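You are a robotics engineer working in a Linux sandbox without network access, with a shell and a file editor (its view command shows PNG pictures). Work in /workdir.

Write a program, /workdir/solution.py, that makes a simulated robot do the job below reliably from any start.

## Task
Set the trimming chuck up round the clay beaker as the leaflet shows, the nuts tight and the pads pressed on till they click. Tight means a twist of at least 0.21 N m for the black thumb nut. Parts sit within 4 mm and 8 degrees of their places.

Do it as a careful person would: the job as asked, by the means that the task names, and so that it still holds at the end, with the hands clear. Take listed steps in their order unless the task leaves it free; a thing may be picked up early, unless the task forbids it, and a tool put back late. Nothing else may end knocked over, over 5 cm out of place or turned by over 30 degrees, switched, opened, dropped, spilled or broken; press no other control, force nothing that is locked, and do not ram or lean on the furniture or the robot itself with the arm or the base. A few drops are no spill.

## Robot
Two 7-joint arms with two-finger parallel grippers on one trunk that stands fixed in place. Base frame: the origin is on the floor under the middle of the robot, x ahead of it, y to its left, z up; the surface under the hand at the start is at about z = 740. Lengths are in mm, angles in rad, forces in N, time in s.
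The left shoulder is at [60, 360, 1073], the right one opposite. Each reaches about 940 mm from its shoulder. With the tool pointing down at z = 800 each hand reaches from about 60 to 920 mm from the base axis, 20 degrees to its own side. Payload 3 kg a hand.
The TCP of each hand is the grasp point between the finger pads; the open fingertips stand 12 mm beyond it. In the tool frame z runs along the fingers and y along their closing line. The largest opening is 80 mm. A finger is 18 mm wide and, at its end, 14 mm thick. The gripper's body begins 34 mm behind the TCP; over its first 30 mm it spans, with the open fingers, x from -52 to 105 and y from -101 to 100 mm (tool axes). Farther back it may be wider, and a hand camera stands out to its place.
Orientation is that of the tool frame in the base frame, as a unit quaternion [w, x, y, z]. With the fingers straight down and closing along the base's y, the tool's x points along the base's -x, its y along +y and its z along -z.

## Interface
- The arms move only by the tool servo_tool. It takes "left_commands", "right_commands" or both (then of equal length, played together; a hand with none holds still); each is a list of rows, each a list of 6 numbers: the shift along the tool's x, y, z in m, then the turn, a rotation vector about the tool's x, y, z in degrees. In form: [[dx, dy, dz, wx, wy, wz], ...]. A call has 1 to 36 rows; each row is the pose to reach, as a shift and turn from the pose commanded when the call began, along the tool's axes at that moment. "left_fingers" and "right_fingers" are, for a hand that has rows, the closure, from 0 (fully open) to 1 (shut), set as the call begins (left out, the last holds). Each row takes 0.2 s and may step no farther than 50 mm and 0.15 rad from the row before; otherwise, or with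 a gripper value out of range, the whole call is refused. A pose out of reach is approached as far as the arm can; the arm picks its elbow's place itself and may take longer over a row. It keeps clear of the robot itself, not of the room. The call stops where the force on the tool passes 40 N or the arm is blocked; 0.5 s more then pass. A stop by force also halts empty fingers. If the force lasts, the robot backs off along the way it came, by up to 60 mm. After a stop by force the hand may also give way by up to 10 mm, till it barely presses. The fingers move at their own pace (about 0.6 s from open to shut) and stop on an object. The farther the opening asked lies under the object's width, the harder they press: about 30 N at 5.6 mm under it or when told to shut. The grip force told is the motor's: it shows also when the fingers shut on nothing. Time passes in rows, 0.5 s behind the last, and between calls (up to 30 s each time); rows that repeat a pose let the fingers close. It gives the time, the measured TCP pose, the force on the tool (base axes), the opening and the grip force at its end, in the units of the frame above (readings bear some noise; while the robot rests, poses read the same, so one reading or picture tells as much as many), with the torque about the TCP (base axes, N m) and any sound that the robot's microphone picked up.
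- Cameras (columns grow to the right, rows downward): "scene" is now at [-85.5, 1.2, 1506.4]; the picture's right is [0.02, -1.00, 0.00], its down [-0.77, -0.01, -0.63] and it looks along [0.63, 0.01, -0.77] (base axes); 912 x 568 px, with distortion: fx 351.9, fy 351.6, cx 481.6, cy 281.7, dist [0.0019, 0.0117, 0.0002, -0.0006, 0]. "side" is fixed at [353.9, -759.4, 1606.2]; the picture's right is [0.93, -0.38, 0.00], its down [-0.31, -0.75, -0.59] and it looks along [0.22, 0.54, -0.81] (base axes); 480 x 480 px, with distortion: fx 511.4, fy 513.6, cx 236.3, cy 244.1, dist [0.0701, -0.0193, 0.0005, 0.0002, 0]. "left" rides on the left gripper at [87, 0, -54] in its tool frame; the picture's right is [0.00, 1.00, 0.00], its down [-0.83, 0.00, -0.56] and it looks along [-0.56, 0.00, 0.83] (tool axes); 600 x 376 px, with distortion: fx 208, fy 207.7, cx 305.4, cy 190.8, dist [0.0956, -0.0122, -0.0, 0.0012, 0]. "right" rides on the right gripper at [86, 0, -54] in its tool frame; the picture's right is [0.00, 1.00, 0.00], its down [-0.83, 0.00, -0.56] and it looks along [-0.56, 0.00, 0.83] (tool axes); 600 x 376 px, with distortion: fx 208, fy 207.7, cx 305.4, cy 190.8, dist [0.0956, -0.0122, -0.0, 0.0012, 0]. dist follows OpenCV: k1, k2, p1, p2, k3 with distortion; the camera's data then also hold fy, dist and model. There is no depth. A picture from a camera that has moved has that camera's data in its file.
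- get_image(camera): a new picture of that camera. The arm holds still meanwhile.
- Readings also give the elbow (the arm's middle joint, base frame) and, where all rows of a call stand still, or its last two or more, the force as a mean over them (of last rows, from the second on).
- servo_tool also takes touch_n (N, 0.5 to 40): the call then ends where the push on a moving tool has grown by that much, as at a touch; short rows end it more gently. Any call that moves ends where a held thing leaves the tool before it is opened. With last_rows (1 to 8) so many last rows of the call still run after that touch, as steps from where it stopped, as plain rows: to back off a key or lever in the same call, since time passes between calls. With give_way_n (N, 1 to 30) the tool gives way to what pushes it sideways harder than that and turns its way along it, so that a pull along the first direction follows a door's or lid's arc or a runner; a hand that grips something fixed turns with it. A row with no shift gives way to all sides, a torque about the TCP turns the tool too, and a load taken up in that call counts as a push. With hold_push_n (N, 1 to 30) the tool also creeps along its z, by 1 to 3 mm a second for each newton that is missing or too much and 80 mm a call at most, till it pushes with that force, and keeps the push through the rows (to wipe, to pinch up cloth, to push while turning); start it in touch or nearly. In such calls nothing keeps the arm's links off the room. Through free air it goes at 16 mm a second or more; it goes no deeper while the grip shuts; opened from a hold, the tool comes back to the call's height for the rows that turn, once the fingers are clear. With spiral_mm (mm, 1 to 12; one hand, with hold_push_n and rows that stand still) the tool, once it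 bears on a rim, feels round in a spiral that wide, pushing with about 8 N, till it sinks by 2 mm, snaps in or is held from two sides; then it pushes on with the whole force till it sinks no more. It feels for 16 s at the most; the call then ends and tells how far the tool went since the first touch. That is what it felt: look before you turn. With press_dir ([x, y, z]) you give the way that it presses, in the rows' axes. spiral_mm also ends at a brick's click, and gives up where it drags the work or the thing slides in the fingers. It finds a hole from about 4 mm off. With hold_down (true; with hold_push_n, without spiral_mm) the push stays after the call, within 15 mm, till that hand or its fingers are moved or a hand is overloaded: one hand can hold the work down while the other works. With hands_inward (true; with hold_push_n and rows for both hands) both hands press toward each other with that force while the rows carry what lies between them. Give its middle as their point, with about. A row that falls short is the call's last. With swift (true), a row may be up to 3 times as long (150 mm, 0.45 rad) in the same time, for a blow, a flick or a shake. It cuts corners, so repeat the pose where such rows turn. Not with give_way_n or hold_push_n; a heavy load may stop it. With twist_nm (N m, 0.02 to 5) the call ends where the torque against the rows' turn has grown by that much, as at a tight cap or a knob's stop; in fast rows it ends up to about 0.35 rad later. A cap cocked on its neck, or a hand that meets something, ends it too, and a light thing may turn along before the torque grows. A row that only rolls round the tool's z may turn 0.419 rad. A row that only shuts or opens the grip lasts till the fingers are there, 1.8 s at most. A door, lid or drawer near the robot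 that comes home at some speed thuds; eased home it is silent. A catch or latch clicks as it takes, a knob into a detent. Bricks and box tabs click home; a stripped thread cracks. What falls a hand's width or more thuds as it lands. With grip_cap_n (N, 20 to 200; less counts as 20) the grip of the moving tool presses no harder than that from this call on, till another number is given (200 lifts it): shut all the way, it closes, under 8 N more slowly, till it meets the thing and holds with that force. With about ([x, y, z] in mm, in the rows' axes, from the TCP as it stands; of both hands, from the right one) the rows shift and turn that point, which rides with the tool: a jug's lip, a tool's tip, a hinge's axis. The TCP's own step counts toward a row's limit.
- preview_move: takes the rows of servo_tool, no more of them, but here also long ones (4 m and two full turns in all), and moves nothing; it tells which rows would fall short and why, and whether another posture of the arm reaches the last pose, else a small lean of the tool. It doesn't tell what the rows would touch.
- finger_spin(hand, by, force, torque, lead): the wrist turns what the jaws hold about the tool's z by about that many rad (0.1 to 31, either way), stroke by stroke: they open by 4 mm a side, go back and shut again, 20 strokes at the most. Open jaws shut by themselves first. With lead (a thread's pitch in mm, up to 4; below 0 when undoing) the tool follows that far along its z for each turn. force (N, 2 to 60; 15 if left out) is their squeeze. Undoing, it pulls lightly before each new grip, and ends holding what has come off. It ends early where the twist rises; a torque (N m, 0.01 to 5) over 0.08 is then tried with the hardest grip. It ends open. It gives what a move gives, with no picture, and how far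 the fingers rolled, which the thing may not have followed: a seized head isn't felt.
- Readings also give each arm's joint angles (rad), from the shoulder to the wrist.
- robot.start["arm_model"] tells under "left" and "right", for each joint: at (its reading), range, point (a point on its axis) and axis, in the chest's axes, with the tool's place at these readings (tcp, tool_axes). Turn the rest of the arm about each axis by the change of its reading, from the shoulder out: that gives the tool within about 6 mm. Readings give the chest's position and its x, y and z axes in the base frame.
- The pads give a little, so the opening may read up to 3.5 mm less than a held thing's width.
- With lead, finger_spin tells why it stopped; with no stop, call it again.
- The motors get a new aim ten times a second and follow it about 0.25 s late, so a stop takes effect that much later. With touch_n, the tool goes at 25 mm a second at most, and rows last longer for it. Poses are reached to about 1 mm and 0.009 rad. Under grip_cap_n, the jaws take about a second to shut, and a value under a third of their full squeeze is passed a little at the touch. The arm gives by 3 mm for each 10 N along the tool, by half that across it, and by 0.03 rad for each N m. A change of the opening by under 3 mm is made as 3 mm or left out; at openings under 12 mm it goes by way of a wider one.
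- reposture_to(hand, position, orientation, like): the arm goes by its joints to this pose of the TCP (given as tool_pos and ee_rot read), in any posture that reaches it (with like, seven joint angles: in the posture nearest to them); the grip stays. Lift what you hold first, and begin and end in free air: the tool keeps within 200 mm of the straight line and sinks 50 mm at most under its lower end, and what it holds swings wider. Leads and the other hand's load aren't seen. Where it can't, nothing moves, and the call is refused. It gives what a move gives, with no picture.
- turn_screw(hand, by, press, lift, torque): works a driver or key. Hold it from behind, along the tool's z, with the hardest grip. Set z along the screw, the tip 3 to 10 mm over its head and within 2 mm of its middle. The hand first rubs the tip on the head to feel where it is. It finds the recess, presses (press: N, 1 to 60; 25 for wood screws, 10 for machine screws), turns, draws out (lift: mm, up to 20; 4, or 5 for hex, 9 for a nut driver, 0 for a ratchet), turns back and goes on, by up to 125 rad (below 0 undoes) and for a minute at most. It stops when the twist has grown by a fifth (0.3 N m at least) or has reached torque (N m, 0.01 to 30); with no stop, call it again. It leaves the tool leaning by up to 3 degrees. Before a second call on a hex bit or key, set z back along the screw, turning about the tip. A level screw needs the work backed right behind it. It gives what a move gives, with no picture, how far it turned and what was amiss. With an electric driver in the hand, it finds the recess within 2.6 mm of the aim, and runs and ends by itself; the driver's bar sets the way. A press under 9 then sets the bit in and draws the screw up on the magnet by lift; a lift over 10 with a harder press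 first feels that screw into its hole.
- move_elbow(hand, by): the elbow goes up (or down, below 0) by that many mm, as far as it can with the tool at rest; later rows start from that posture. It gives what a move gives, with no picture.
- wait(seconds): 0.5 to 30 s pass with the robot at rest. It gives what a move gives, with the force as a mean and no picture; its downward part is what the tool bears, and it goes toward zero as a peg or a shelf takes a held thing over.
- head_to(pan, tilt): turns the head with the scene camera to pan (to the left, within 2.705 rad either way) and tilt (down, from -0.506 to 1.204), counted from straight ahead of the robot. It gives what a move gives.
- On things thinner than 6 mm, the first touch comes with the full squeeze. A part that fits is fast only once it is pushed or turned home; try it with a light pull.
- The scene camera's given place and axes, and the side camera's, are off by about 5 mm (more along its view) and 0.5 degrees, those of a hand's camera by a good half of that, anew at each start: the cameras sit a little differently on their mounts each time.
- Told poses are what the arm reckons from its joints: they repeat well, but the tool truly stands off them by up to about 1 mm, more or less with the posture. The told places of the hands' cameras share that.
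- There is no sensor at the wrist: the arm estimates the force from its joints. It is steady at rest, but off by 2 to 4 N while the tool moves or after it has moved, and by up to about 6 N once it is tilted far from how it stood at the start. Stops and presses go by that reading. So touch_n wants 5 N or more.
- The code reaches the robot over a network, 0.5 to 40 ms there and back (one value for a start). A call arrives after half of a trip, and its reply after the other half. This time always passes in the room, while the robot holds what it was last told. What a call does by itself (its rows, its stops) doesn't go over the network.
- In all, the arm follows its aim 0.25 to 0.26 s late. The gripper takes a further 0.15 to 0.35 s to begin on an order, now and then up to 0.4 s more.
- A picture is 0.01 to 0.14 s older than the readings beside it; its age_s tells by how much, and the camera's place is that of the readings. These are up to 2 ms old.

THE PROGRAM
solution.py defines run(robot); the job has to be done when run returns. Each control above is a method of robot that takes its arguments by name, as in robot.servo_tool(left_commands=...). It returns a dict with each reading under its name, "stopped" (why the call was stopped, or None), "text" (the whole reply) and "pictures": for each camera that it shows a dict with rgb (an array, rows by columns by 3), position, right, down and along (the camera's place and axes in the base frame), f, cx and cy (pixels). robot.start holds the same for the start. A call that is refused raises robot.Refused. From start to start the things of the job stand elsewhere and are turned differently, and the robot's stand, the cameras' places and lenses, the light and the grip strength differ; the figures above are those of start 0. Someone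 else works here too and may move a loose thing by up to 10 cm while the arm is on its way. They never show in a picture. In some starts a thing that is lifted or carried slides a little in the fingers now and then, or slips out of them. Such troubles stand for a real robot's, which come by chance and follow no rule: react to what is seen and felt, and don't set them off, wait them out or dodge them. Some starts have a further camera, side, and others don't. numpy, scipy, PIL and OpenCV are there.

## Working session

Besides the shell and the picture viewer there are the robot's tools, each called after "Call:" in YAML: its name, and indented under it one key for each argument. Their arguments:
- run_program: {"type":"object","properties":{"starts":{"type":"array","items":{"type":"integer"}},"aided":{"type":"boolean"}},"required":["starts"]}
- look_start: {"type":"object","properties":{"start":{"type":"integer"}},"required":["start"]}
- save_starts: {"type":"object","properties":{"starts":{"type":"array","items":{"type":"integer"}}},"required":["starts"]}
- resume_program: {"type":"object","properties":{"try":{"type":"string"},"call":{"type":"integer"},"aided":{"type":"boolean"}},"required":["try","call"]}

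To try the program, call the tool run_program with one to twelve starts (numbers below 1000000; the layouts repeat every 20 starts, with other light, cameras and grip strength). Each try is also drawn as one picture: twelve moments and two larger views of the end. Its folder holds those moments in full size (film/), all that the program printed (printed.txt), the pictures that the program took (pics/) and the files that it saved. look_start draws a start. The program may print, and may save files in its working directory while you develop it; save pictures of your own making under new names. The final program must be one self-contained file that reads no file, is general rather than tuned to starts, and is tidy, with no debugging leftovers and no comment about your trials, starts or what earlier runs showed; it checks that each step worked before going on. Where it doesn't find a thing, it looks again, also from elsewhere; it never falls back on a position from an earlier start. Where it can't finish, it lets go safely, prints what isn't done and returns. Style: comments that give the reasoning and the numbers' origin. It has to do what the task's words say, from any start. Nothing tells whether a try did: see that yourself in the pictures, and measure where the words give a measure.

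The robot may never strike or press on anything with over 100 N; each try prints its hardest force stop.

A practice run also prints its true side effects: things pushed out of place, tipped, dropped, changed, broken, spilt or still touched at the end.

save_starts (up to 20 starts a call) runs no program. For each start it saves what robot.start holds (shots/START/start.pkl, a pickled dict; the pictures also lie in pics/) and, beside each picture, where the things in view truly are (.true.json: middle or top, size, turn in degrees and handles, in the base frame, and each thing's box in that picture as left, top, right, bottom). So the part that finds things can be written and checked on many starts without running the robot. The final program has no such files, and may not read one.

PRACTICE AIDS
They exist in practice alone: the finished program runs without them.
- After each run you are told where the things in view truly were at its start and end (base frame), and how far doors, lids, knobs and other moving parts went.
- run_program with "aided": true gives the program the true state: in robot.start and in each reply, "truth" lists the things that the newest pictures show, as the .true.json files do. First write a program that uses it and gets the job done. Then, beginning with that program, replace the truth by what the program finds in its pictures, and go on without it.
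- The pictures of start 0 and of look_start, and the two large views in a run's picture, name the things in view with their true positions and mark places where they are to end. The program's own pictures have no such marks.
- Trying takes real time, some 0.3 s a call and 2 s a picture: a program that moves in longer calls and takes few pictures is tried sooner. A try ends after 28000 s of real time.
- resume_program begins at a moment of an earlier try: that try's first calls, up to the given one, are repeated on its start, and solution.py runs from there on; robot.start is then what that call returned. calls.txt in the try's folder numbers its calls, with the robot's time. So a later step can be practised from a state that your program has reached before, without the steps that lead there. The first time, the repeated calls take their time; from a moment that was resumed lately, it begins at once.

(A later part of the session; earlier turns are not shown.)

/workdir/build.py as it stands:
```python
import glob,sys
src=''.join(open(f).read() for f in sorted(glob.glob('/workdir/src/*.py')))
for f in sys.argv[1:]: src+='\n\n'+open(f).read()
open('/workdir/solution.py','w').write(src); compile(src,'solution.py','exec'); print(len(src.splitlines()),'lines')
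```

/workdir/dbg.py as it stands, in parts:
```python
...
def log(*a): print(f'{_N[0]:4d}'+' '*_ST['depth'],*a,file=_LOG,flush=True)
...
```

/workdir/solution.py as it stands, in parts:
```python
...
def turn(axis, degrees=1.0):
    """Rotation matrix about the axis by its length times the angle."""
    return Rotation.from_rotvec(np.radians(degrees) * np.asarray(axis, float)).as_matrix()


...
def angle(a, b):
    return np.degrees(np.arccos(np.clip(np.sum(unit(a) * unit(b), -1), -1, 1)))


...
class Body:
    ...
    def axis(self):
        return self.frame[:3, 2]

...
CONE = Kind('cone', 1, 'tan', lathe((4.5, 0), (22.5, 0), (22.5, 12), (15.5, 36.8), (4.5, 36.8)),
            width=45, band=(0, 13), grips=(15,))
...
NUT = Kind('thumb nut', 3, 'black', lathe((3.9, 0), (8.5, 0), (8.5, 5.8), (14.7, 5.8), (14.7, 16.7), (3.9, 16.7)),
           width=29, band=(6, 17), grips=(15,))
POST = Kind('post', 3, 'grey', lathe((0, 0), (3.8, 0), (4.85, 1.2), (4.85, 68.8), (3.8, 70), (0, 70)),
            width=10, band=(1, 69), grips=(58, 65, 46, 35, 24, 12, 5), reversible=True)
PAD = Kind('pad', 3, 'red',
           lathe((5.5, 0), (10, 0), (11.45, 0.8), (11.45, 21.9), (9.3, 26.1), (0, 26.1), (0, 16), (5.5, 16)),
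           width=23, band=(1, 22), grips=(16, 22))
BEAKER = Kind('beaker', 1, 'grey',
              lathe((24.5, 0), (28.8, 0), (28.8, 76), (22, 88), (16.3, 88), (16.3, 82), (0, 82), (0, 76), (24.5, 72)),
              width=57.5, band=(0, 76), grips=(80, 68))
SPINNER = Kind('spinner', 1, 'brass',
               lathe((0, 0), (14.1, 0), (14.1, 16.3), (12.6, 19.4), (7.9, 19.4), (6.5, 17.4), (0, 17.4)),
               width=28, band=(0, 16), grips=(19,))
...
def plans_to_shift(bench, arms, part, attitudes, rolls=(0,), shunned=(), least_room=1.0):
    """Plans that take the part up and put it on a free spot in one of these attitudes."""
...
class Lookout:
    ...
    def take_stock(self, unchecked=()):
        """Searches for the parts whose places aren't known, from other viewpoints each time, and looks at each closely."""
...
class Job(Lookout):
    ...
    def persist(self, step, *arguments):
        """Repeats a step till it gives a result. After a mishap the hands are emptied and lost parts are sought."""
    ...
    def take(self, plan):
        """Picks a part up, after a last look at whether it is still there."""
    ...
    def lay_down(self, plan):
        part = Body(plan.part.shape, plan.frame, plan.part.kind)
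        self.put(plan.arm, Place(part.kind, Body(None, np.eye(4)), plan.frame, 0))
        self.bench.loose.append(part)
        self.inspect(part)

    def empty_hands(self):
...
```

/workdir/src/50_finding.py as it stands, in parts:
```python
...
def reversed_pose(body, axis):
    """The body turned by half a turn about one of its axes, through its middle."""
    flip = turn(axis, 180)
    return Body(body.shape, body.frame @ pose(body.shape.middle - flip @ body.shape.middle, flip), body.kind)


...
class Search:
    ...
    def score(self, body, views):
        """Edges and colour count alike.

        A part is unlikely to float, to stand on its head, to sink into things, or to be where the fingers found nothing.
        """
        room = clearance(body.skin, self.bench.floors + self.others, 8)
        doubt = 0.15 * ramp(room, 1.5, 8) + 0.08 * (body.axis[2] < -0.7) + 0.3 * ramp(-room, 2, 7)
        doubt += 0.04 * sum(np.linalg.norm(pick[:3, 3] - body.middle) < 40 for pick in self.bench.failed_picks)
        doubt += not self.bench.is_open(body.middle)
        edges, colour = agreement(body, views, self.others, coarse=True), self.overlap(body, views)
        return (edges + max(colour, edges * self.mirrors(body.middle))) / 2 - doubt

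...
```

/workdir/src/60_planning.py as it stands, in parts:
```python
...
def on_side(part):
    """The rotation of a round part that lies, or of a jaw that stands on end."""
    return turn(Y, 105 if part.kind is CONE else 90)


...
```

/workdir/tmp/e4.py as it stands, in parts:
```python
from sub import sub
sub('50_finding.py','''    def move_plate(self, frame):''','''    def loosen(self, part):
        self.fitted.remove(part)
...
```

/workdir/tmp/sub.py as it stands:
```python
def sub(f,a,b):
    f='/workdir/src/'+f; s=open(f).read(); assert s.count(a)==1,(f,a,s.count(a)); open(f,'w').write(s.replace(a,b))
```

```bash
cd /workdir && cat > tmp/e5.py <<'E'
from sub import sub
sub('50_finding.py',"0.08 * (body.axis[2] < -0.7)","0.035 * (body.axis[2] < -0.7)")
E
./py tmp/e5.py; cat > flip.py <<'E'

# ---- development only: turns some parts upside down first, to practise turning them back
_P=0.15
def _bearings(self,f=Lookout.get_bearings):
    global _P
    f(self); p,_P=_P,0
    self.persist(self.set_aside,self.may_topple)
    rng=np.random.default_rng(int(self.robot.start['pictures']['right']['rgb'].sum()))
    for i in rng.permutation(5)[:2]:
        kind=(NUT,PAD,SPINNER,CONE,BEAKER)[i]; log('FLIP',kind.name)
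        try:
            for k in range(2):
                part=[b for b in self.bench.loose if b.kind is kind][-1]
                if k==0 and angle(part.axis,Z)>50: continue
                plan=next(plans_to_shift(self.bench,self.arms,part,turn(Y,180) if k else on_side(part)),None)
                if plan is None: log('FLIP no plan',k); break
                self.take(plan); self.lay_down(plan); self.take_stock()
        except Mishap as e: self.empty_hands(); self.take_stock()
    if rng.random()<0.6:
        post=[b for b in self.bench.loose if b.kind is POST][0]; post.frame,post.either_way=reversed_pose(post,X).frame,False; log('FLIP post')
    log('FLIP done'); _P=p
Lookout.get_bearings=_bearings
E
./py build.py dbg.py slip.py flip.py; ./py -m pyflakes solution.py 2>&1 | head; timeout 500 ./py t_plan.py 0 1 6 7 12 2>&1 | tail -30 | cut -c1-220
```

```text
2145 lines
python3.13: No module named pyflakes
0 40s  mat:r3, con:r2, jaw:r2(b5,l5),l1(b5,l5),l1(b5,l5), was:r1,r2(b5,l5),r2, nut:r2(b5,l5),<r0,160>r2(b5,l5),<l0,160>r3(b15,l15),<r0,160> pos:r0,r0,r0, pad:r1,l2,r10(b45,l45), bea:l8(b30,l59), spi:r2(b5,l5),
1 118s  mat:l3(b5,l5), con:l2(b5,l5), jaw:l2(b10,l10),l2(b5,l16),l3(b5,l5), was:r5(b20,l20),r2,r1, nut:l4(b10,l10),<l-15,90>r2(b5,l24),<l0,160>r4(b15,l44),<r0,160> pos:r2(b5,l5),r1,r0, pad:l2(b5,l5),r1,r1, bea:l1, spi:l1
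6 107s  mat:l3, con:l2(b5,l5), jaw:l5(b10,l10),l1,l3(b5,l5), was:r4(b15,l15),r2,r1, nut:r4(b15,l15),<r-15,90>r2,<l0,160>[nut r1(b70,l20) to [-145. -169.  -14.] t90][nut l3(b70,l20) to [47. 82.  1.] t0]l2,<r0,160> pos:r1,
7 61s  mat:r3, con:l3(b5,l5), jaw:r5(b15,l15),l1,[jaw l1(b10,l10) to [-145.  200.  -29.] t0]r4(b5,l5), was:r2(b10,l10),r1,r1, nut:r2(b10,l10),<r-15,150>r1,<l0,160>r2(b5,l5),<r0,160> pos:r0,r0,r1, pad:r1,r1,r10(b45,l44), 
12 47s  mat:r4(b5,l5), con:l1(b0,l20), jaw:l3(b10,l19),l2(b5,l5),l3(b5,l5), was:r1(b5,l5),r2(b5,l5),r2(b5,l5), nut:r2(b10,l10),<r0,160>l2,<l0,160>r3(b15,l15),<r0,160> pos:r0,r0,r0, pad:l2,r2,l2, bea:l2(b10,l10), spi:r2(b
```

Call:
run_program:
  starts: [100,107,112,113,114,117,118,119]
  aided: true

```text
start 100: the program ran to its end; ended at 3250 s after 1588 calls; force stops 18, the hardest at 53 N; side effects: none; picture: runs/027_start100/film.png
truly, at the start (base frame, mm): chuck plate middle [565.0, -75.0, 789.0], turned -90.0 degrees; chuck jaw middle [548.0, 126.0, 761.0], turned 54.0 degrees; nylon washer middle [580.0, -245.0, 766.0], turned -90.0 degrees; steel chuck post middle [655.0, -265.0, 787.0], turned -90.0 degrees; chuck jaw middle [571.0, 343.0, 749.0], turned -178.0 degrees; nylon washer middle [580.0, -295.0, 766.0], turned -90.0 degrees; steel chuck post middle [655.0, -320.0, 787.0], turned -90.0 degrees; chuck jaw middle [671.0, 225.0, 761.0], turned -135.0 degrees; nylon washer middle [580.0, -345.0, 766.0], turned -90.0 degrees; steel chuck post middle [655.0, -375.0, 787.0], turned -90.0 degrees; cork mat middle [435.0, 105.0, 758.0], turned -90.0 degrees; wooden centring cone middle [401.0, 200.0, 771.0], turned 47.0 degrees; upturned clay beaker middle [429.0, 346.0, 768.0],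 turned -174.0 degrees; brass trimming spinner middle [406.0, 37.0, 762.0], turned 111.0 degrees; black thumb nut middle [534.0, -256.0, 760.0], turned 126.0 degrees; rubber pad middle [417.0, -108.0, 765.0], turned 118.0 degrees
truly, at the end (base frame, mm): chuck plate middle [565.0, -74.0, 789.0], turned -91.0 degrees; chuck jaw middle [637.0, -75.0, 791.0], turned -1.0 degrees; nylon washer middle [517.0, -156.0, 802.0], turned -31.0 degrees; steel chuck post middle [544.0, -110.0, 817.0], turned -94.0 degrees; chuck jaw middle [531.0, -12.0, 791.0], turned 119.0 degrees; nylon washer middle [659.0, -76.0, 802.0], turned -91.0 degrees; steel chuck post middle [608.0, -74.0, 817.0], turned -89.0 degrees; chuck jaw middle [529.0, -136.0, 791.0], turned -121.0 degrees; nylon washer middle [520.0, 7.0, 802.0], turned 0.0 degrees; steel chuck post middle [545.0, -38.0, 817.0], turned -94.0 degrees; cork mat middle [566.0, -74.0, 788.0], turned -88.0 degrees; wooden centring cone middle [566.0, -74.0, 813.0], turned 47.0 degrees; upturned clay beaker middle [500.0, 244.0, 796.0], turned -84.0 degrees; brass trimming spinner middle [406.0, 37.0, 762.0], turned 111.0 degrees; black thumb nut middle [659.0, -75.0, 812.0], turned 116.0 degrees; rubber pad middle [544.0, -110.0, 849.0], turned 115.0 degrees
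commanded pose is now the measured one.
Trying again: stopped in row 2 (left hand): the force on the tool passed its limit at 50 N (the readings are from after the stop); the commanded pose is now the measured one.
Trying again: stopped in row 2 (left hand): the force on the tool passed its limit at 50 N (the readings are from after the stop); the commanded pose is now the measured one.
Trying again: stopped in row 2 (left hand): the force on the tool passed its limit at 53 N (the readings are from after the stop); the commanded pose is now the measured one.
Trying again: stopped in row 2 (left hand): the force on the tool passed its limit at 51 N (the readings are from after the stop); the commanded pose is now the measured one.
Trying again: stopped in row 2 (left hand): the force on the tool passed its limit at 51 N (the readings are from after the stop); the commanded pose is now the measured one.
Trying again: stopped in row 2 (left hand): the force on the tool passed its limit at 51 N (the readings are from after the stop); the commanded pose is now the measured one.
Trying again: stopped in row 2 (left hand): the force on the tool passed its limit at 51 N (the readings are from after the stop); the commanded pose is now the measured one.
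Trying again: stopped in row 2 (left hand): the force on the tool passed its limit at 53 N (the readings are from after the stop); the commanded pose is now the measured one.
Trying again: stopped in row 2 (left hand): the force on the tool passed its limit at 48 N (the readings are from after the stop); the commanded pose is now the measured one.
Trying again: stopped in row 2 (left hand): the force on the tool passed its limit at 51 N (the readings are from after the stop); the commanded pose is now the measured one.
Trying again: stopped in row 2 (left hand): the force on the tool passed its limit at 53 N (the readings are from after the stop); the commanded pose is now the measured one.
Trying again: stopped in row 2 (left hand): the force on the tool passed its limit at 51 N (the readings are from after the stop); the commanded pose is now the measured one.
Trying again: stopped in row 2 (left hand): the force on the tool passed its limit at 48 N (the readings are from after the stop); the commanded pose is now the measured one.
Not finished: a step has not come off in twenty moves. Fitted so far: {'cork mat': 1, 'cone': 1, 'jaw': 3, 'washer': 3, 'thumb nut': 3, 'post': 2, 'pad': 2}.
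calls [1588, 228] cpu 2071

start 107: the program ran to its end; ended at 2298 s after 1342 calls; force stops 1, the hardest at 40 N; side effects: none; picture: runs/027_start107/film.png
truly, at the start (base frame, mm): chuck plate middle [715.0, -75.0, 789.0], turned -90.0 degrees; chuck jaw middle [837.0, 130.0, 761.0], turned 120.0 degrees; nylon washer middle [730.0, -245.0, 766.0], turned -90.0 degrees; steel chuck post middle [805.0, -265.0, 787.0], turned -90.0 degrees; chuck jaw middle [687.0, 340.0, 749.0], turned -174.0 degrees; nylon washer middle [730.0, -295.0, 766.0], turned -90.0 degrees; steel chuck post middle [805.0, -320.0, 787.0], turned -90.0 degrees; chuck jaw middle [554.0, 280.0, 761.0], turned -9.0 degrees; nylon washer middle [730.0, -345.0, 766.0], turned -90.0 degrees; steel chuck post middle [805.0, -375.0, 787.0], turned -90.0 degrees; cork mat middle [585.0, 105.0, 758.0], turned -90.0 degrees; wooden centring cone middle [658.0, 151.0, 771.0], turned 111.0 degrees; upturned clay beaker middle [809.0, 363.0, 769.0], turned 3.0 degrees; brass trimming spinner middle [570.0, 10.0, 762.0], turned -90.0 degrees; black thumb nut middle [619.0, -236.0, 760.0], turned 90.0 degrees; rubber pad middle [640.0, -284.0, 765.0], turned -114.0 degrees
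truly, at the end (base frame, mm): chuck plate middle [715.0, -76.0, 789.0], turned -91.0 degrees; chuck jaw middle [678.0, -137.0, 791.0], turned -121.0 degrees; nylon washer middle [809.0, -78.0, 802.0], turned -77.0 degrees; steel chuck post middle [695.0, -38.0, 817.0], turned -91.0 degrees; chuck jaw middle [681.0, -13.0, 791.0], turned 119.0 degrees; nylon washer middle [666.0, -156.0, 802.0], turned -56.0 degrees; steel chuck post middle [757.0, -76.0, 817.0], turned -62.0 degrees; chuck jaw middle [786.0, -77.0, 791.0], turned -2.0 degrees; nylon washer middle [670.0, 7.0, 802.0], turned -2.0 degrees; steel chuck post middle [693.0, -112.0, 817.0], turned 154.0 degrees; cork mat middle [715.0, -76.0, 788.0], turned -89.0 degrees; wooden centring cone middle [715.0, -76.0, 813.0], turned 110.0 degrees; upturned clay beaker middle [809.0, 363.0, 769.0], turned 3.0 degrees; brass trimming spinner middle [570.0, 10.0, 762.0], turned -90.0 degrees; black thumb nut middle [809.0, -78.0, 812.0], turned 43.0 degrees; rubber pad middle [757.0, -76.0, 849.0], turned -127.0 degrees
Trying again: the washer is not plainly in its place.
Trying again: the thumb nut is not plainly in its place.
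Trying again: injected post.
Trying again: the pad is not plainly in its place.
Trying again: the pad is out of reach.
Trying again: stopped in row 2 (right hand): the force on the tool passed its limit at 40 N (the readings are from after the stop); the commanded pose is now the measured one.
Not finished: the pad can not be gripped where it lies. Fitted so far: {'cork mat': 1, 'cone': 1, 'jaw': 3, 'washer': 3, 'thumb nut': 3, 'post': 3, 'pad': 2}.
calls [1342, 201] cpu 296

start 112: the program ran to its end; ended at 4527 s after 2508 calls; force stops 0; side effects: chuck post on the floor; picture: runs/027_start112/film.png
truly, at the start (base frame, mm): chuck plate middle [515.0, -25.0, 789.0], turned -90.0 degrees; chuck jaw middle [524.0, 138.0, 761.0], turned 179.0 degrees; nylon washer middle [530.0, -195.0, 766.0], turned -90.0 degrees; steel chuck post middle [605.0, -215.0, 787.0], turned -90.0 degrees; chuck jaw middle [436.0, 382.0, 755.0], turned -106.0 degrees; nylon washer middle [530.0, -245.0, 766.0], turned -90.0 degrees; steel chuck post middle [605.0, -270.0, 787.0], turned -90.0 degrees; chuck jaw middle [580.0, 266.0, 761.0], turned 157.0 degrees; nylon washer middle [530.0, -295.0, 766.0], turned -90.0 degrees; steel chuck post middle [605.0, -325.0, 787.0], turned -90.0 degrees; cork mat middle [350.0, 99.0, 758.0], turned -84.0 degrees; wooden centring cone middle [533.0, 365.0, 765.0], turned -77.0 degrees; upturned clay beaker middle [466.0, 256.0, 796.0], turned -137.0 degrees; brass trimming spinner middle [356.0, 22.0, 762.0], turned -23.0 degrees; black thumb nut middle [473.0, -197.0, 760.0], turned -177.0 degrees; rubber pad middle [366.0, -151.0, 765.0], turned 64.0 degrees
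truly, at the end (base frame, mm): chuck plate middle [515.0, -25.0, 789.0], turned -89.0 degrees; chuck jaw middle [479.0, 36.0, 791.0], turned 120.0 degrees; nylon washer middle [609.0, -24.0, 802.0], turned -90.0 degrees; steel chuck post middle [1085.0, -12.0, 5.0], turned 163.0 degrees; chuck jaw middle [481.0, -87.0, 791.0], turned -119.0 degrees; nylon washer middle [470.0, -107.0, 802.0], turned -91.0 degrees; steel chuck post middle [558.0, -24.0, 817.0], turned -73.0 degrees; chuck jaw middle [587.0, -24.0, 791.0], turned 0.0 degrees; nylon washer middle [467.0, 56.0, 802.0], turned 13.0 degrees; steel chuck post middle [494.0, 11.0, 817.0], turned -73.0 degrees; cork mat middle [516.0, -25.0, 788.0], turned -83.0 degrees; wooden centring cone middle [515.0, -25.0, 813.0], turned -76.0 degrees; upturned clay beaker middle [450.0, 256.0, 781.0], turned 0.0 degrees; brass trimming spinner middle [356.0, 22.0, 762.0], turned -23.0 degrees; black thumb nut middle [467.0, 56.0, 812.0], turned 169.0 degrees; rubber pad middle [494.0, 11.0, 849.0], turned 80.0 degrees
Trying again: injected washer.
Trying again: the post slipped out of the fingers.
Trying again: the post slipped out of the fingers.
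Trying again: the post is not plainly in its place.
Trying again: the fingers did not get round the post.
Trying again: the fingers did not get round the post.
Trying again: the post is not where it was.
Trying again: the fingers did not get round the post.
Trying again: the fingers did not get round the post.
Trying again: the pad is not plainly in its place.
The pad has not clicked, so its post is turned over.
Trying again: the pad is not plainly in its place.
The pad has not clicked, so its post is turned over.
The pad has not clicked, so its post is turned over.
Trying again: the post is not plainly in its place.
Not finished: no post is to be found. Fitted so far: {'cork mat': 1, 'cone': 1, 'jaw': 3, 'washer': 3, 'thumb nut': 3, 'post': 2, 'pad': 2}.
calls [2508, 432] cpu 2131

start 113: the program ran to its end; ended at 1842 s after 1124 calls; force stops 1, the hardest at 53 N; side effects: chuck post is still touched; picture: runs/027_start113/film.png
truly, at the start (base frame, mm): chuck plate middle [615.0, -75.0, 789.0], turned -90.0 degrees; chuck jaw middle [760.0, 113.0, 760.0], turned 109.0 degrees; nylon washer middle [630.0, -245.0, 766.0], turned -90.0 degrees; steel chuck post middle [705.0, -265.0, 787.0], turned -90.0 degrees; chuck jaw middle [662.0, 175.0, 761.0], turned -180.0 degrees; nylon washer middle [630.0, -295.0, 766.0], turned -90.0 degrees; steel chuck post middle [705.0, -320.0, 787.0], turned -90.0 degrees; chuck jaw middle [655.0, 274.0, 761.0], turned -42.0 degrees; nylon washer middle [630.0, -345.0, 766.0], turned -90.0 degrees; steel chuck post middle [705.0, -375.0, 787.0], turned -90.0 degrees; cork mat middle [428.0, -172.0, 756.0], turned 180.0 degrees; wooden centring cone middle [455.0, 213.0, 771.0], turned -95.0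 degrees; upturned clay beaker middle [524.0, 380.0, 768.0], turned 178.0 degrees; brass trimming spinner middle [462.0, 35.0, 762.0], turned 156.0 degrees; black thumb nut middle [555.0, -245.0, 760.0], turned 90.0 degrees; rubber pad middle [512.0, -242.0, 765.0], turned 118.0 degrees
truly, at the end (base frame, mm): chuck plate middle [616.0, -76.0, 789.0], turned -90.0 degrees; chuck jaw middle [580.0, -137.0, 791.0], turned -120.0 degrees; nylon washer middle [568.0, -157.0, 802.0], turned -30.0 degrees; steel chuck post middle [549.0, 123.0, 810.0], turned -124.0 degrees; chuck jaw middle [580.0, -13.0, 791.0], turned 120.0 degrees; nylon washer middle [710.0, -76.0, 802.0], turned -90.0 degrees; steel chuck post middle [594.0, -38.0, 817.0], turned -105.0 degrees; chuck jaw middle [687.0, -77.0, 791.0], turned 0.0 degrees; nylon washer middle [569.0, 6.0, 802.0], turned -96.0 degrees; steel chuck post middle [658.0, -77.0, 817.0], turned -89.0 degrees; cork mat middle [616.0, -76.0, 788.0], turned -139.0 degrees; wooden centring cone middle [616.0, -76.0, 813.0], turned -101.0 degrees; upturned clay beaker middle [524.0, 380.0, 768.0], turned 178.0 degrees; brass trimming spinner middle [462.0, 35.0, 762.0], turned 156.0 degrees; black thumb nut middle [710.0, -76.0, 812.0], turned -52.0 degrees; rubber pad middle [512.0, -242.0, 765.0], turned 118.0 degrees
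Trying again: the jaw slipped out of the fingers.
Trying again: injected jaw.
Trying again: the washer is not plainly in its place.
Trying again: injected washer.
Trying again: stopped in row 4 (left hand): the force on the tool passed its limit at 53 N (the readings are from after the stop); the commanded pose is now the measured one.
Not finished: there is no room to put the post down. Fitted so far: {'cork mat': 1, 'cone': 1, 'jaw': 3, 'washer': 3, 'thumb nut': 3, 'post': 2}.
The hands could not be cleared: there is no room to put the post down.
calls [1124, 161] cpu 131

start 114: the program ran to its end; ended at 2404 s after 1485 calls; force stops 0; side effects: none; picture: runs/027_start114/film.png
truly, at the start (base frame, mm): chuck plate middle [615.0, 25.0, 789.0], turned -90.0 degrees; chuck jaw middle [684.0, 213.0, 761.0], turned 150.0 degrees; nylon washer middle [630.0, -145.0, 766.0], turned -90.0 degrees; steel chuck post middle [705.0, -165.0, 787.0], turned -90.0 degrees; chuck jaw middle [549.0, 251.0, 761.0], turned -107.0 degrees; nylon washer middle [630.0, -195.0, 766.0], turned -90.0 degrees; steel chuck post middle [705.0, -220.0, 787.0], turned -90.0 degrees; chuck jaw middle [710.0, 357.0, 761.0], turned -23.0 degrees; nylon washer middle [630.0, -245.0, 766.0], turned -90.0 degrees; steel chuck post middle [705.0, -275.0, 787.0], turned -90.0 degrees; cork mat middle [485.0, 205.0, 758.0], turned -90.0 degrees; wooden centring cone middle [469.0, 344.0, 771.0], turned 134.0 degrees; upturned clay beaker middle [572.0, 446.0, 784.0], turned 173.0 degrees; brass trimming spinner middle [470.0, 110.0, 762.0], turned -90.0 degrees; black thumb nut middle [456.0, -104.0, 760.0], turned -174.0 degrees; rubber pad middle [513.0, -172.0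, 765.0], turned -155.0 degrees
truly, at the end (base frame, mm): chuck plate middle [615.0, 25.0, 789.0], turned -91.0 degrees; chuck jaw middle [581.0, 88.0, 791.0], turned 119.0 degrees; nylon washer middle [570.0, 108.0, 802.0], turned -75.0 degrees; steel chuck post middle [596.0, 62.0, 817.0], turned -93.0 degrees; chuck jaw middle [579.0, -35.0, 791.0], turned -121.0 degrees; nylon washer middle [566.0, -55.0, 802.0], turned -16.0 degrees; steel chuck post middle [594.0, -10.0, 817.0], turned -122.0 degrees; chuck jaw middle [687.0, 23.0, 791.0], turned -1.0 degrees; nylon washer middle [709.0, 24.0, 802.0], turned -92.0 degrees; steel chuck post middle [658.0, 24.0, 817.0], turned -91.0 degrees; cork mat middle [616.0, 26.0, 788.0], turned -75.0 degrees; wooden centring cone middle [616.0, 26.0, 813.0], turned -130.0 degrees; upturned clay beaker middle [615.0, 25.0, 838.0], turned -136.0 degrees; brass trimming spinner middle [615.0, 25.0, 886.0], turned -91.0 degrees; black thumb nut middle [709.0, 23.0, 812.0], turned 172.0 degrees; rubber pad middle [658.0, 24.0, 849.0], turned -157.0 degrees
Trying again: the thumb nut is not plainly in its place.
Trying again: the post slipped out of the fingers.
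Trying again: injected spinner.
The chuck is set up.
calls [1485, 201] cpu 260

start 117: the program ran to its end; ended at 2268 s after 1390 calls; force stops 0; side effects: none; picture: runs/027_start117/film.png
truly, at the start (base frame, mm): chuck plate middle [715.0, -25.0, 789.0], turned -90.0 degrees; chuck jaw middle [530.0, 164.0, 760.0], turned -50.0 degrees; nylon washer middle [730.0, -195.0, 766.0], turned -90.0 degrees; steel chuck post middle [805.0, -215.0, 787.0], turned -90.0 degrees; chuck jaw middle [762.0, 225.0, 761.0], turned -180.0 degrees; nylon washer middle [730.0, -245.0, 766.0], turned -90.0 degrees; steel chuck post middle [805.0, -270.0, 787.0], turned -90.0 degrees; chuck jaw middle [741.0, 365.0, 756.0], turned -155.0 degrees; nylon washer middle [730.0, -295.0, 766.0], turned -90.0 degrees; steel chuck post middle [805.0, -325.0, 787.0], turned -90.0 degrees; cork mat middle [530.0, -64.0, 756.0], turned -121.0 degrees; wooden centring cone middle [646.0, 386.0, 759.0], turned 170.0 degrees; upturned clay beaker middle [669.0, 258.0, 796.0], turned -2.0 degrees; brass trimming spinner middle [570.0, 60.0, 762.0], turned -90.0 degrees; black thumb nut middle [626.0, -187.0, 760.0], turned -156.0 degrees; rubber pad middle [580.0, -195.0, 765.0], turned 90.0 degrees
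truly, at the end (base frame, mm): chuck plate middle [715.0, -24.0, 789.0], turned -90.0 degrees; chuck jaw middle [786.0, -24.0, 791.0], turned 0.0 degrees; nylon washer middle [669.0, 58.0, 802.0], turned 71.0 degrees; steel chuck post middle [694.0, 13.0, 817.0], turned -74.0 degrees; chuck jaw middle [680.0, -86.0, 791.0], turned -120.0 degrees; nylon washer middle [809.0, -24.0, 802.0], turned -90.0 degrees; steel chuck post middle [757.0, -24.0, 817.0], turned -89.0 degrees; chuck jaw middle [679.0, 38.0, 791.0], turned 120.0 degrees; nylon washer middle [668.0, -105.0, 802.0], turned -90.0 degrees; steel chuck post middle [695.0, -61.0, 817.0], turned -90.0 degrees; cork mat middle [715.0, -23.0, 788.0], turned -51.0 degrees; wooden centring cone middle [715.0, -24.0, 813.0], turned 166.0 degrees; upturned clay beaker middle [714.0, -23.0, 838.0], turned -9.0 degrees; brass trimming spinner middle [715.0, -23.0, 886.0], turned -89.0 degrees; black thumb nut middle [668.0, -105.0, 812.0], turned -165.0 degrees; rubber pad middle [694.0, 13.0, 849.0], turned 89.0 degrees
Trying again: injected washer.
Trying again: the washer slipped out of the fingers.
Trying again: the thumb nut is not plainly in its place.
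Trying again: injected thumb nut.
Trying again: injected post.
Trying again: the beaker slipped out of the fingers.
Trying again: the spinner slipped out of the fingers.
The chuck is set up.
calls [1390, 205] cpu 279

start 118: the program ran to its end; ended at 382 s after 243 calls; force stops 0; side effects: none; picture: runs/027_start118/film.png
truly, at the start (base frame, mm): chuck plate middle [565.0, 75.0, 789.0], turned -90.0 degrees; chuck jaw middle [612.0, 255.0, 761.0], turned -180.0 degrees; nylon washer middle [580.0, -95.0, 766.0], turned -90.0 degrees; steel chuck post middle [655.0, -115.0, 787.0], turned -90.0 degrees; chuck jaw middle [505.0, 477.0, 756.0], turned -81.0 degrees; nylon washer middle [580.0, -145.0, 766.0], turned -90.0 degrees; steel chuck post middle [655.0, -170.0, 787.0], turned -90.0 degrees; chuck jaw middle [665.0, 397.0, 761.0], turned -112.0 degrees; nylon washer middle [580.0, -195.0, 766.0], turned -90.0 degrees; steel chuck post middle [655.0, -225.0, 787.0], turned -90.0 degrees; cork mat middle [399.0, 48.0, 758.0], turned -86.0 degrees; wooden centring cone middle [409.0, 463.0, 766.0], turned 164.0 degrees; upturned clay beaker middle [522.0, 365.0, 796.0], turned 162.0 degrees; brass trimming spinner middle [409.0, 191.0, 762.0], turned 48.0 degrees; black thumb nut middle [505.0, -95.0, 760.0], turned 90.0 degrees; rubber pad middle [411.0, -21.0, 765.0], turned 168.0 degrees
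truly, at the end (base frame, mm): chuck plate middle [565.0, 75.0, 789.0], turned -90.0 degrees; chuck jaw middle [612.0, 255.0, 761.0], turned -180.0 degrees; nylon washer middle [580.0, -95.0, 766.0], turned -90.0 degrees; steel chuck post middle [655.0, -115.0, 787.0], turned -90.0 degrees; chuck jaw middle [505.0, 477.0, 756.0], turned -81.0 degrees; nylon washer middle [580.0, -145.0, 766.0], turned -90.0 degrees; steel chuck post middle [655.0, -170.0, 787.0], turned -90.0 degrees; chuck jaw middle [665.0, 397.0, 761.0], turned -112.0 degrees; nylon washer middle [580.0, -195.0, 766.0], turned -90.0 degrees; steel chuck post middle [655.0, -225.0, 787.0], turned -90.0 degrees; cork mat middle [399.0, 48.0, 758.0], turned -86.0 degrees; wooden centring cone middle [409.0, 463.0, 766.0], turned 164.0 degrees; upturned clay beaker middle [469.0, 367.0, 796.0], turned 162.0 degrees; brass trimming spinner middle [409.0, 191.0, 762.0], turned 48.0 degrees; black thumb nut middle [459.0, -85.0, 760.0], turned 74.0 degrees; rubber pad middle [411.0, -21.0, 765.0], turned 168.0 degrees
Not finished: it found no way there; nothing moved. Fitted so far: {}.
calls [243, 56] cpu 47

start 119: the program ran to its end; ended at 2207 s after 1288 calls; force stops 0; side effects: none; picture: runs/027_start119/film.png
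truly, at the start (base frame, mm): chuck plate middle [665.0, 75.0, 789.0], turned -90.0 degrees; chuck jaw middle [757.0, 244.0, 761.0], turned -154.0 degrees; nylon washer middle [680.0, -95.0, 766.0], turned -90.0 degrees; steel chuck post middle [755.0, -115.0, 787.0], turned -90.0 degrees; chuck jaw middle [536.0, 325.0, 761.0], turned 14.0 degrees; nylon washer middle [680.0, -145.0, 766.0], turned -90.0 degrees; steel chuck post middle [755.0, -170.0, 787.0], turned -90.0 degrees; chuck jaw middle [744.0, 449.0, 760.0], turned 135.0 degrees; nylon washer middle [680.0, -195.0, 766.0], turned -90.0 degrees; steel chuck post middle [755.0, -225.0, 787.0], turned -90.0 degrees; cork mat middle [545.0, 248.0, 758.0], turned -173.0 degrees; wooden centring cone middle [594.0, 481.0, 759.0], turned 157.0 degrees; upturned clay beaker middle [682.0, 344.0, 796.0], turned -161.0 degrees; brass trimming spinner middle [512.0, 15.0, 762.0], turned 165.0 degrees; black thumb nut middle [591.0, -80.0, 760.0], turned -77.0 degrees; rubber pad middle [544.0, -99.0, 765.0], turned -94.0 degrees
truly, at the end (base frame, mm): chuck plate middle [664.0, 75.0, 789.0], turned -90.0 degrees; chuck jaw middle [629.0, 13.0, 791.0], turned -121.0 degrees; nylon washer middle [758.0, 75.0, 802.0], turned -60.0 degrees; steel chuck post middle [644.0, 112.0, 817.0], turned -108.0 degrees; chuck jaw middle [736.0, 75.0, 791.0], turned 0.0 degrees; nylon washer middle [618.0, 157.0, 802.0], turned -92.0 degrees; steel chuck post middle [644.0, 38.0, 817.0], turned -121.0 degrees; chuck jaw middle [630.0, 137.0, 791.0], turned 120.0 degrees; nylon washer middle [616.0, -6.0, 802.0], turned -15.0 degrees; steel chuck post middle [707.0, 75.0, 817.0], turned -90.0 degrees; cork mat middle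 [665.0, 74.0, 788.0], turned -171.0 degrees; wooden centring cone middle [665.0, 74.0, 813.0], turned 155.0 degrees; upturned clay beaker middle [664.0, 75.0, 838.0], turned -151.0 degrees; brass trimming spinner middle [664.0, 76.0, 886.0], turned 166.0 degrees; black thumb nut middle [758.0, 74.0, 812.0], turned -85.0 degrees; rubber pad middle [707.0, 75.0, 849.0], turned -98.0 degrees
Trying again: injected jaw.
Trying again: injected washer.
Trying again: injected post.
Trying again: the post is not plainly in its place.
Trying again: the post is not where it was.
The chuck is set up.
calls [1288, 192] cpu 289
```

```bash
cd /workdir && ./py build.py dbg.py; ls runs/027_start100; for s in 100 107 112 113 114 117 118 119; do echo == $s; sed -n '/FLIP/,/FLIP done/p' runs/027_start$s/log.txt | grep "FLIP\|!!\|> lay_down\|^ *[0-9]* *= " | cut -c1-150; done
```

```text
2095 lines
calls.txt
film
film.png
log.txt
pics
printed.txt
solution.py
views.pkl
views160.pkl
views80.pkl
== 100
 202 FLIP spinner
 202 FLIP no plan 0
 202 FLIP beaker
 213 > lay_down left beaker at [429.4 347.4 767.5] cost 0.9 lean 15 b 90 open 69.5 to [499.9 244.9 840. ]
 237   = 0.69 beaker[500.3 244.3 794.6] t180
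 237 FLIP done
== 107
 193 FLIP thumb nut
 203 > lay_down right thumb nut at [ 618.9 -235.9  760.3] cost 1.4 lean 30 b 30 open 35 to [626.9 -79.  796.7]
 223   = 0.64 thumb nut[619.9 -73.7 795.2] t90
 223 FLIP no plan 1
 223 FLIP spinner
 223 FLIP no plan 0
 223 FLIP done
== 112
 198 FLIP pad
 198 FLIP no plan 0
 198 FLIP beaker
 209 > lay_down left beaker at [464.5 255.6 796.2] cost 1.1 lean 40 b 40 open 69.5 to [450.2 298.9 780.8]
 228   = 0.78 beaker[449.8 255.4 779.6] t89
 228 FLIP no plan 1
 228 FLIP post
 228 FLIP done
== 113
 199 FLIP thumb nut
 212 > lay_down left thumb nut at [ 556.5 -245.5  760.6] cost 2.3 lean 30 b 30 open 35 to [527.3 -70.8 796.7]
 239   = 0.63 thumb nut[520.5 -77.3 795.1] t90
 239 FLIP no plan 1
 239 FLIP cone
 239 FLIP no plan 0
 239 FLIP post
 239 FLIP done
== 114
 190 FLIP cone
 201 > lay_down left cone at [467.6 344.  770.8] cost 1.2 lean 30 b 30 open 57 to [537.6  25.3 806.8]
 224   = 0.74 cone[521.1  23.  800.5] t105
 235 > lay_down left cone at [519.7  22.9 800.5] cost 1.1 lean 5 b 110 open 57 to [520.1  25.  818.8]
 257   = 0.75 cone[518.4  24.3 800.3] t180
 257 FLIP beaker
 269 > lay_down left beaker at [570.7 445.6 784.2] cost 1.2 lean 40 b 40 open 69.5 to [426.1 345.3 780.8]
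 289   = 0.79 beaker[469.5 341.4 779.7] t89
 289 FLIP no plan 1
 289 FLIP done
== 117
 192 FLIP pad
 192 FLIP no plan 0
 192 FLIP cone
 192 FLIP no plan 0
 192 FLIP post
 192 FLIP done
== 118
 203 FLIP cone
 203 FLIP no plan 0
 203 FLIP thumb nut
 216 > lay_down right thumb nut at [505.  -94.8 760.5] cost 4.6 lean 30 b 30 open 35 to [ 427.9 -125.3  766.7]
 222   !! Refused('it found no way there; nothing moved')
 222  !! Refused('it found no way there; nothing moved')
 222 > lay_down right thumb nut at [ 419.5 -125.3 1051.7] cost 2.2 lean 62 b 30 open 28.1 to [459.7 -85.4 752. ]
 240   = 0.80 thumb nut[459.1 -86.1 760.3] t0
== 119
 190 FLIP spinner
 190 FLIP no plan 0
 190 FLIP pad
 201 > lay_down right pad at [ 628.6 -278.4  764.9] cost 4.1 lean 30 b 30 open 35 to [532.8 -44.5 766.3]
 226   = 0.81 pad[521.2 -46.6 762.9] t90
 226 FLIP no plan 1
 226 FLIP done
```

```bash
cd /workdir && tail -32 runs/027_start118/log.txt | cut -c1-250
```

```text
 221   . servo r 2 t348 [ 409.9 -125.4 1051.5] F [ 0.5  2.4 -0.2] Tz-0.16 w28.1 y-179.63  
 222   !! Refused('it found no way there; nothing moved')
 222  !! Refused('it found no way there; nothing moved')
 222 > lay_down right thumb nut at [ 419.5 -125.3 1051.7] cost 2.2 lean 62 b 30 open 28.1 to [459.7 -85.4 752. ]
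 222  > put right thumb nut@[459.7 -85.4 752. ] 
 223   . servo r 18 t353 [ 455.8  -89.8 1046.5] F [0.1 1.3 1.1] Tz-0.10 w28.1 y-263.62  
 224   . servo r 2 t354 [ 459.2  -85.6 1046.3] F [0.3 1.3 1.8] Tz-0.02 w28.1 y-269.89  
 225   . servo r 22 t359 [459.4 -85.7 785.5] F [0.4 1.9 1.6] Tz-0.05 w28.1 y-269.89  
 226   . servo r 1 t360 [459.5 -85.8 785.4] F [0.4 1.4 1.6] Tz-0.06 w28.1 y-269.89  
 227   . pic 53 right
 227   chuck plate [-0.4  0.   0.7 -0.   0.  -0.5] a0.67
 227   hold [ 0.3  0.  -0.1  0.   0.3 -0. ] a0.70 truth [ 0.3  0.2 -0. ] tilt 0.3/0
 228   . servo r 2 t361 [459.5 -84.6 773.9] F [ 0.  -0.6  0.9] Tz0.03 w28.1 y-269.96  
 229   . servo r 1 t362 [459.4 -84.6 774.1] F [-0.2 -0.5  0.8] Tz0.03 w28.1 y-269.89  
 230   . pic 54 right
 230   chuck plate [ 0.9  0.7 -0.2  0.   0.   0.5] a0.73
 230   hold [ 0.1  0.1 -0.2  0.  -0.2 -0. ] a0.72 truth [0.3 0.1 0.6] tilt 0.1/0
 231   . servo r 2 t363 [460.5 -85.4 772.9] F [0.7 1.1 1.1] Tz0.04 w28.1 y89.60  
 232   . servo r 8 t365 [459.4 -85.2 770. ] F [0.1 1.5 6.5] Tz0.03 w28.1 y-269.84 {'hold_push_n': 7} 
 233   . servo r 1 t366 [459.3 -85.3 770. ] F [0.9 0.9 0.5] Tz0.03 w36.7 y-269.84 {'right_fingers': 0.54} 
 234   . servo r 6 t368 [459.2 -84.8 797.6] F [ 1.3  2.  -0.2] Tz-0.05 w36.7 y-269.84  
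 234  > inspect thumb nut[459.7 -85.4 760.4] t0
 235   . servo r 4 t370 [459.8 -85.9 823.3] F [-0.6  0.8 -0.9] Tz0.07 w79.6 y90.00 {'right_fingers': 0.0} 
 236   . servo r 2 t371 [459.8 -85.8 823.2] F [-0.5  0.9 -0.6] Tz0.07 w79.6 y90.00  
 237   . pic 55 right
 238   . servo r 12 t374 [459.5 -85.2 821.9] F [-0.1 -0.7  1.2] Tz0.12 w79.6 y-0.23 {'right_fingers': 0.0} 
 239   . servo r 2 t375 [459.6 -85.4 822. ] F [-0.4 -0.6  1.1] Tz0.11 w79.6 y0.00  
 240   . pic 56 right
 240   = 0.80 thumb nut[459.1 -86.1 760.3] t0
 241 . servo r 3 t376 [459.9 -85.6 872.3] F [-0.4 -0.2  0.7] Tz0.02 w79.6 y0.00  
 242 . servo r 14 t381 [ 379.7 -578.8 1050.5] F [-2.   0.6  0.9] Tz0.03 w79.6 y-0.00  
 243 . move_ r 0 t382 [ 380.2 -578.7 1050.3] F [0.8 0.3 0.2] Tz-0.07 w79.6 y-0.00 {'hand': 'right', 'by': 200} 
```

```bash
cd /workdir && awk '$1>=203 && $1<=222' runs/027_start118/log.txt | cut -c1-330; echo; echo == 100; n=$(grep -n "passed its limit" runs/027_start100/log.txt | head -1 | cut -d: -f1); head -$((n+3)) runs/027_start100/log.txt | grep -v "\. servo\|\. move\|\. pic" | tail -48 | cut -c1-190; sed -n "$((n-6)),$((n+8))p" runs/027_start100/log.txt | cut -c1-190
```

```text
 203   . pic 51 left
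 203   = 0.78 thumb nut[ 405.2 -275.5  760.3] t0
 203 > set_aside <bound method Job.may_topple of <<run_path>.Job object at 0x
 203  = True
 203 FLIP cone
 203 FLIP no plan 0
 203 FLIP thumb nut
 203 > take right thumb nut at [504.9 -95.5 760.3] cost 4.6 lean 30 b 30 open 35 to [ 427.9 -125.3  766.7]
 204  . servo l 3 t316 [ 404.1 -275.7  873.4] F [ 0.5 -0.9 -0.5] Tz-0.05 w79.6 y-30.49  
 205  . servo l 18 t320 [434.2 261.6 988.7] F [ 1.  -1.3  0. ] Tz-0.05 w79.6 y-11.02  
 206  . servo l 9 t323 [ 377.3  578.8 1051.4] F [ 1.4 -0.5  0.2] Tz-0.08 w79.6 y0.23  
 207  . move_ l 0 t325 [ 377.5  578.6 1051.2] F [ 2.2  0.4 -0.4] Tz-0.07 w79.6 y0.11 {'hand': 'left', 'by': 200} 
 208  . servo r 17 t329 [506.5 -95.5 881.3] F [0.8 1.  1.7] Tz-0.02 w35.3 y-255.04 {'right_fingers': 0.56} 
 209  . servo r 8 t331 [504.9 -96.4 793. ] F [ 0.5 -0.1  1.3] Tz0.11 w35.3 y-255.24  
 210  . servo r 2 t332 [505.  -96.5 793.1] F [0.6 0.1 1.3] Tz0.12 w35.3 y-255.32  
 211  . pic 52 right
 211  last look 0.58 thumb nut[505.  -94.8 760.5] t0
 212  . servo r 2 t333 [505.  -94.8 786.6] F [ 0.5 -0.7  1.6] Tz0.13 w35.3 y-255.22  
 213  . servo r 4 t334 [505.2 -94.5 770.2] F [1.  0.6 1.6] Tz0.08 w35.3 y-255.22 {'touch_n': 9} 
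 214  . servo r 2 t335 [505.3 -94.8 770.1] F [1.8 0.8 1.7] Tz0.09 w35.3 y-255.27  
 215  . servo r 1 t336 [505.3 -94.8 770.1] F [1.6 0.6 1.7] Tz0.08 w28.1 y-255.27 {'grip_cap_n': 200, 'right_fingers': 1.0} 
 216  . servo r 5 t338 [505.3 -94.6 796.1] F [0.8 0.3 1.1] Tz-0.05 w28.1 y-255.27  
 216 > lay_down right thumb nut at [505.  -94.8 760.5] cost 4.6 lean 30 b 30 open 35 to [ 427.9 -125.3  766.7]
 216  > put right thumb nut@[ 427.9 -125.3  766.7] 
 217   . servo r 10 t341 [ 504.6  -94.5 1042.8] F [-0.5  0.6  0.2] Tz-0.11 w28.1 y-255.35  
 218   . servo r 18 t345 [ 415.4 -123.4 1042.4] F [-0.1  2.   1.1] Tz-0.16 w28.1 y-181.69  
 219   . servo r 2 t346 [ 409.6 -125.7 1042.5] F [0.4 2.  1.3] Tz-0.10 w28.1 y-179.83  
 220   . move_ r 0 t347 [ 409.5 -125.4 1042.6] F [0.  2.1 1.3] Tz-0.13 w28.1 y-179.67 {'hand': 'right', 'by': 200} 
 221   . servo r 2 t348 [ 409.9 -125.4 1051.5] F [ 0.5  2.4 -0.2] Tz-0.16 w28.1 y-179.63  
 222   !! Refused('it found no way there; nothing moved')
 222  !! Refused('it found no way there; nothing moved')
 222 > lay_down right thumb nut at [ 419.5 -125.3 1051.7] cost 2.2 lean 62 b 30 open 28.1 to [459.7 -85.4 752. ]
 222  > put right thumb nut@[459.7 -85.4 752. ] 

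== 100
1283   > take right pad at [ 397.2 -473.3  751.4] cost 11.3 lean 51 b 40 open 35 to [544.5 -37.9 837.3]
1289    last look 0.78 pad[ 396.7 -473.3  751.4] t91
1294   > put right pad@[544.5 -37.9 837.3] 
1300    chuck plate [ 0.4  0.9  0.2  0.   0.  -0.3] a0.80 post [ 0.5  0.8  0.2  0.   0.1 -0.3] a0.48
1303    hold [ 0.6 -0.   0.1 -0.   2.8  0. ] a0.15 
1306    chuck plate [-0.2 -0.3  0.1 -0.   0.  -0. ] a0.76 post [-0.  -0.5 -0.1  0.1 -0.2 -0. ] a0.63
1306    hold [-0.1  0.   0.1 -0.  -0.5  0. ] a0.66 
1310   > confirm right pad@[544.9 -37.7 837.4]
1312    chuck plate [ 0.3 -0.1 -0.1 -0.  -0.   0. ] a0.76
1312    = pad[545.4 -37.8 848.9] t0 0.75@836 0.39@840 0.25@844 0.29@847
1312   = pad[545.4 -37.8 848.9] t0
1312  > press_pad pad[545.4 -37.8 848.9] t0
1324   = True
1324  > press_pad pad[545.4 -37.8 848.9] t0
1334   = True
1334  > set_aside <bound method Place.holds of <<run_path>.Place object at 0x7
1334   > take right pad at [545.4 -37.8 848.9] cost 1.2 lean 0 b 0 open 35 to [420.1 164.7 752. ]
1338    last look 0.72 pad[544.9 -38.3 848.9] t0
1343   > lay_down right pad at [544.9 -38.3 848.9] cost 1.2 lean 0 b 0 open 35 to [420.1 164.7 752. ]
1343    > put right pad@[420.1 164.7 752. ] 
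1348     chuck plate [0. 0. 0. 0. 0. 0.] a0.00
1348     hold [-0.4  0.1 -0.4 -0.   1.1  0. ] a0.66 
1351     chuck plate [0. 0. 0. 0. 0. 0.] a0.00
1351     hold [-0.  -0.1  0.  -0.1  0.4  0. ] a0.60 
1355    > inspect pad[420.1 164.7 765. ] t0
1367     = 0.80 pad[420.  164.8 765.1] t0
1367   = True
1367  > move_toward post@[545.3 -37.  782.4]
1367   > take left post at [545.5 -37.7 817.3] cost 3.6 lean 60 b 120 open 16 to [610.5 142.6 767.2]
1372    last look 0.32 post[545.5 -37.9 817.3] t179
1372    > inspect post[545.5 -37.7 817.3] t179
1383     = 0.35 post[545.5 -37.7 817.3] t179
1383    !! Mishap('the post is not where it was')
1383   !! Mishap('the post is not where it was')
1383  > take_stock
1403   > inspect post[543.6 -38.6 833.6] t3
1409    = 0.39 post[543.6 -38.6 833.6] t3
1429   > inspect post[544.4 -38.4 834.1] t2
1436    = 0.42 post[544.4 -38.4 834.1] t2
1455   > inspect post[524.2 -22.5 803.9] t90
1462    = 0.35 post[524.2 -22.5 803.9] t90
1482   > inspect post[ 536.  -149.6  804.9] t85
1491    = 0.41 post[ 545.  -141.2  809.2] t77
1491  > move_toward post@[545.3 -37.  782.4]
1491   > take right post at [ 545.  -141.2  809.2] cost 3.4 lean 27 b 80 open 22 to [481.2  96.6 772.2]
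1496    !! Mishap('stopped in row 2 (right hand): the force on the tool passed its limit at 51 N (the readings are from after the stop); the commanded pose is now the measured one')
1496   !! Mishap('stopped in row 2 (right hand): the force on the tool passed its limit at 51 N (the readings are from after the stop); the commanded pose is now the measured one')
1496  > take_stock
1491  > move_toward post@[545.3 -37.  782.4]
1491   > take right post at [ 545.  -141.2  809.2] cost 3.4 lean 27 b 80 open 22 to [481.2  96.6 772.2]
1492    . servo r 1 t2611 [ 496.  -149.5  894.6] F [ 2.9  0.9 -0.8] Tz-0.08 w80.1 y-180.34  
1493    . servo r 18 t2615 [ 546.1 -144.5  894.6] F [ 3.3  1.5 -1.3] Tz0.03 w22.0 y68.39 {'right_fingers': 0.72} 
1494    . servo r 2 t2616 [ 550.9 -144.4  894.7] F [ 3.3  1.1 -0.5] Tz0.08 w22.0 y56.96 {'right_fingers': 0.72} 
1495    . servo r 5 t2617 [ 554.1 -145.5  860.5] F [-0.8 -3.3 33.7] Tz0.24 w24.2 y57.57  
1496    . servo r 2 t2618 [ 555.5 -145.1  860.4] F [ 2.5 -0.7  1. ] Tz-0.03 w22.2 y57.81  ['stopped in row 2 (right hand): the force on the tool passed its limit at 51 N (the readings are fr
1496    !! Mishap('stopped in row 2 (right hand): the force on the tool passed its limit at 51 N (the readings are from after the stop); the commanded pose is now the measured one')
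1496   !! Mishap('stopped in row 2 (right hand): the force on the tool passed its limit at 51 N (the readings are from after the stop); the commanded pose is now the measured one')
1496  > take_stock
1496  > move_toward post@[545.3 -37.  782.4]
1496   > take right post at [ 545.  -141.2  809.2] cost 3.2 lean 28 b 100 open 22 to [517.7 155.2 756.8]
1497    . servo r 2 t2649 [ 555.  -146.   894.1] F [ 2.6  1.3 -1.3] Tz-0.17 w25.1 y57.60  
1498    . servo r 1 t2650 [ 553.8 -139.2  895.4] F [ 3.   0.6 -1.3] Tz0.06 w22.0 y59.71 {'right_fingers': 0.72} 
1499    . servo r 5 t2652 [ 558.8 -141.1  864.8] F [3.2 0.5 1.8] Tz-0.12 w22.2 y59.89  ['stopped in row 5 (right hand): the force on the tool passed its limit at 45 N (the readings are from 
```

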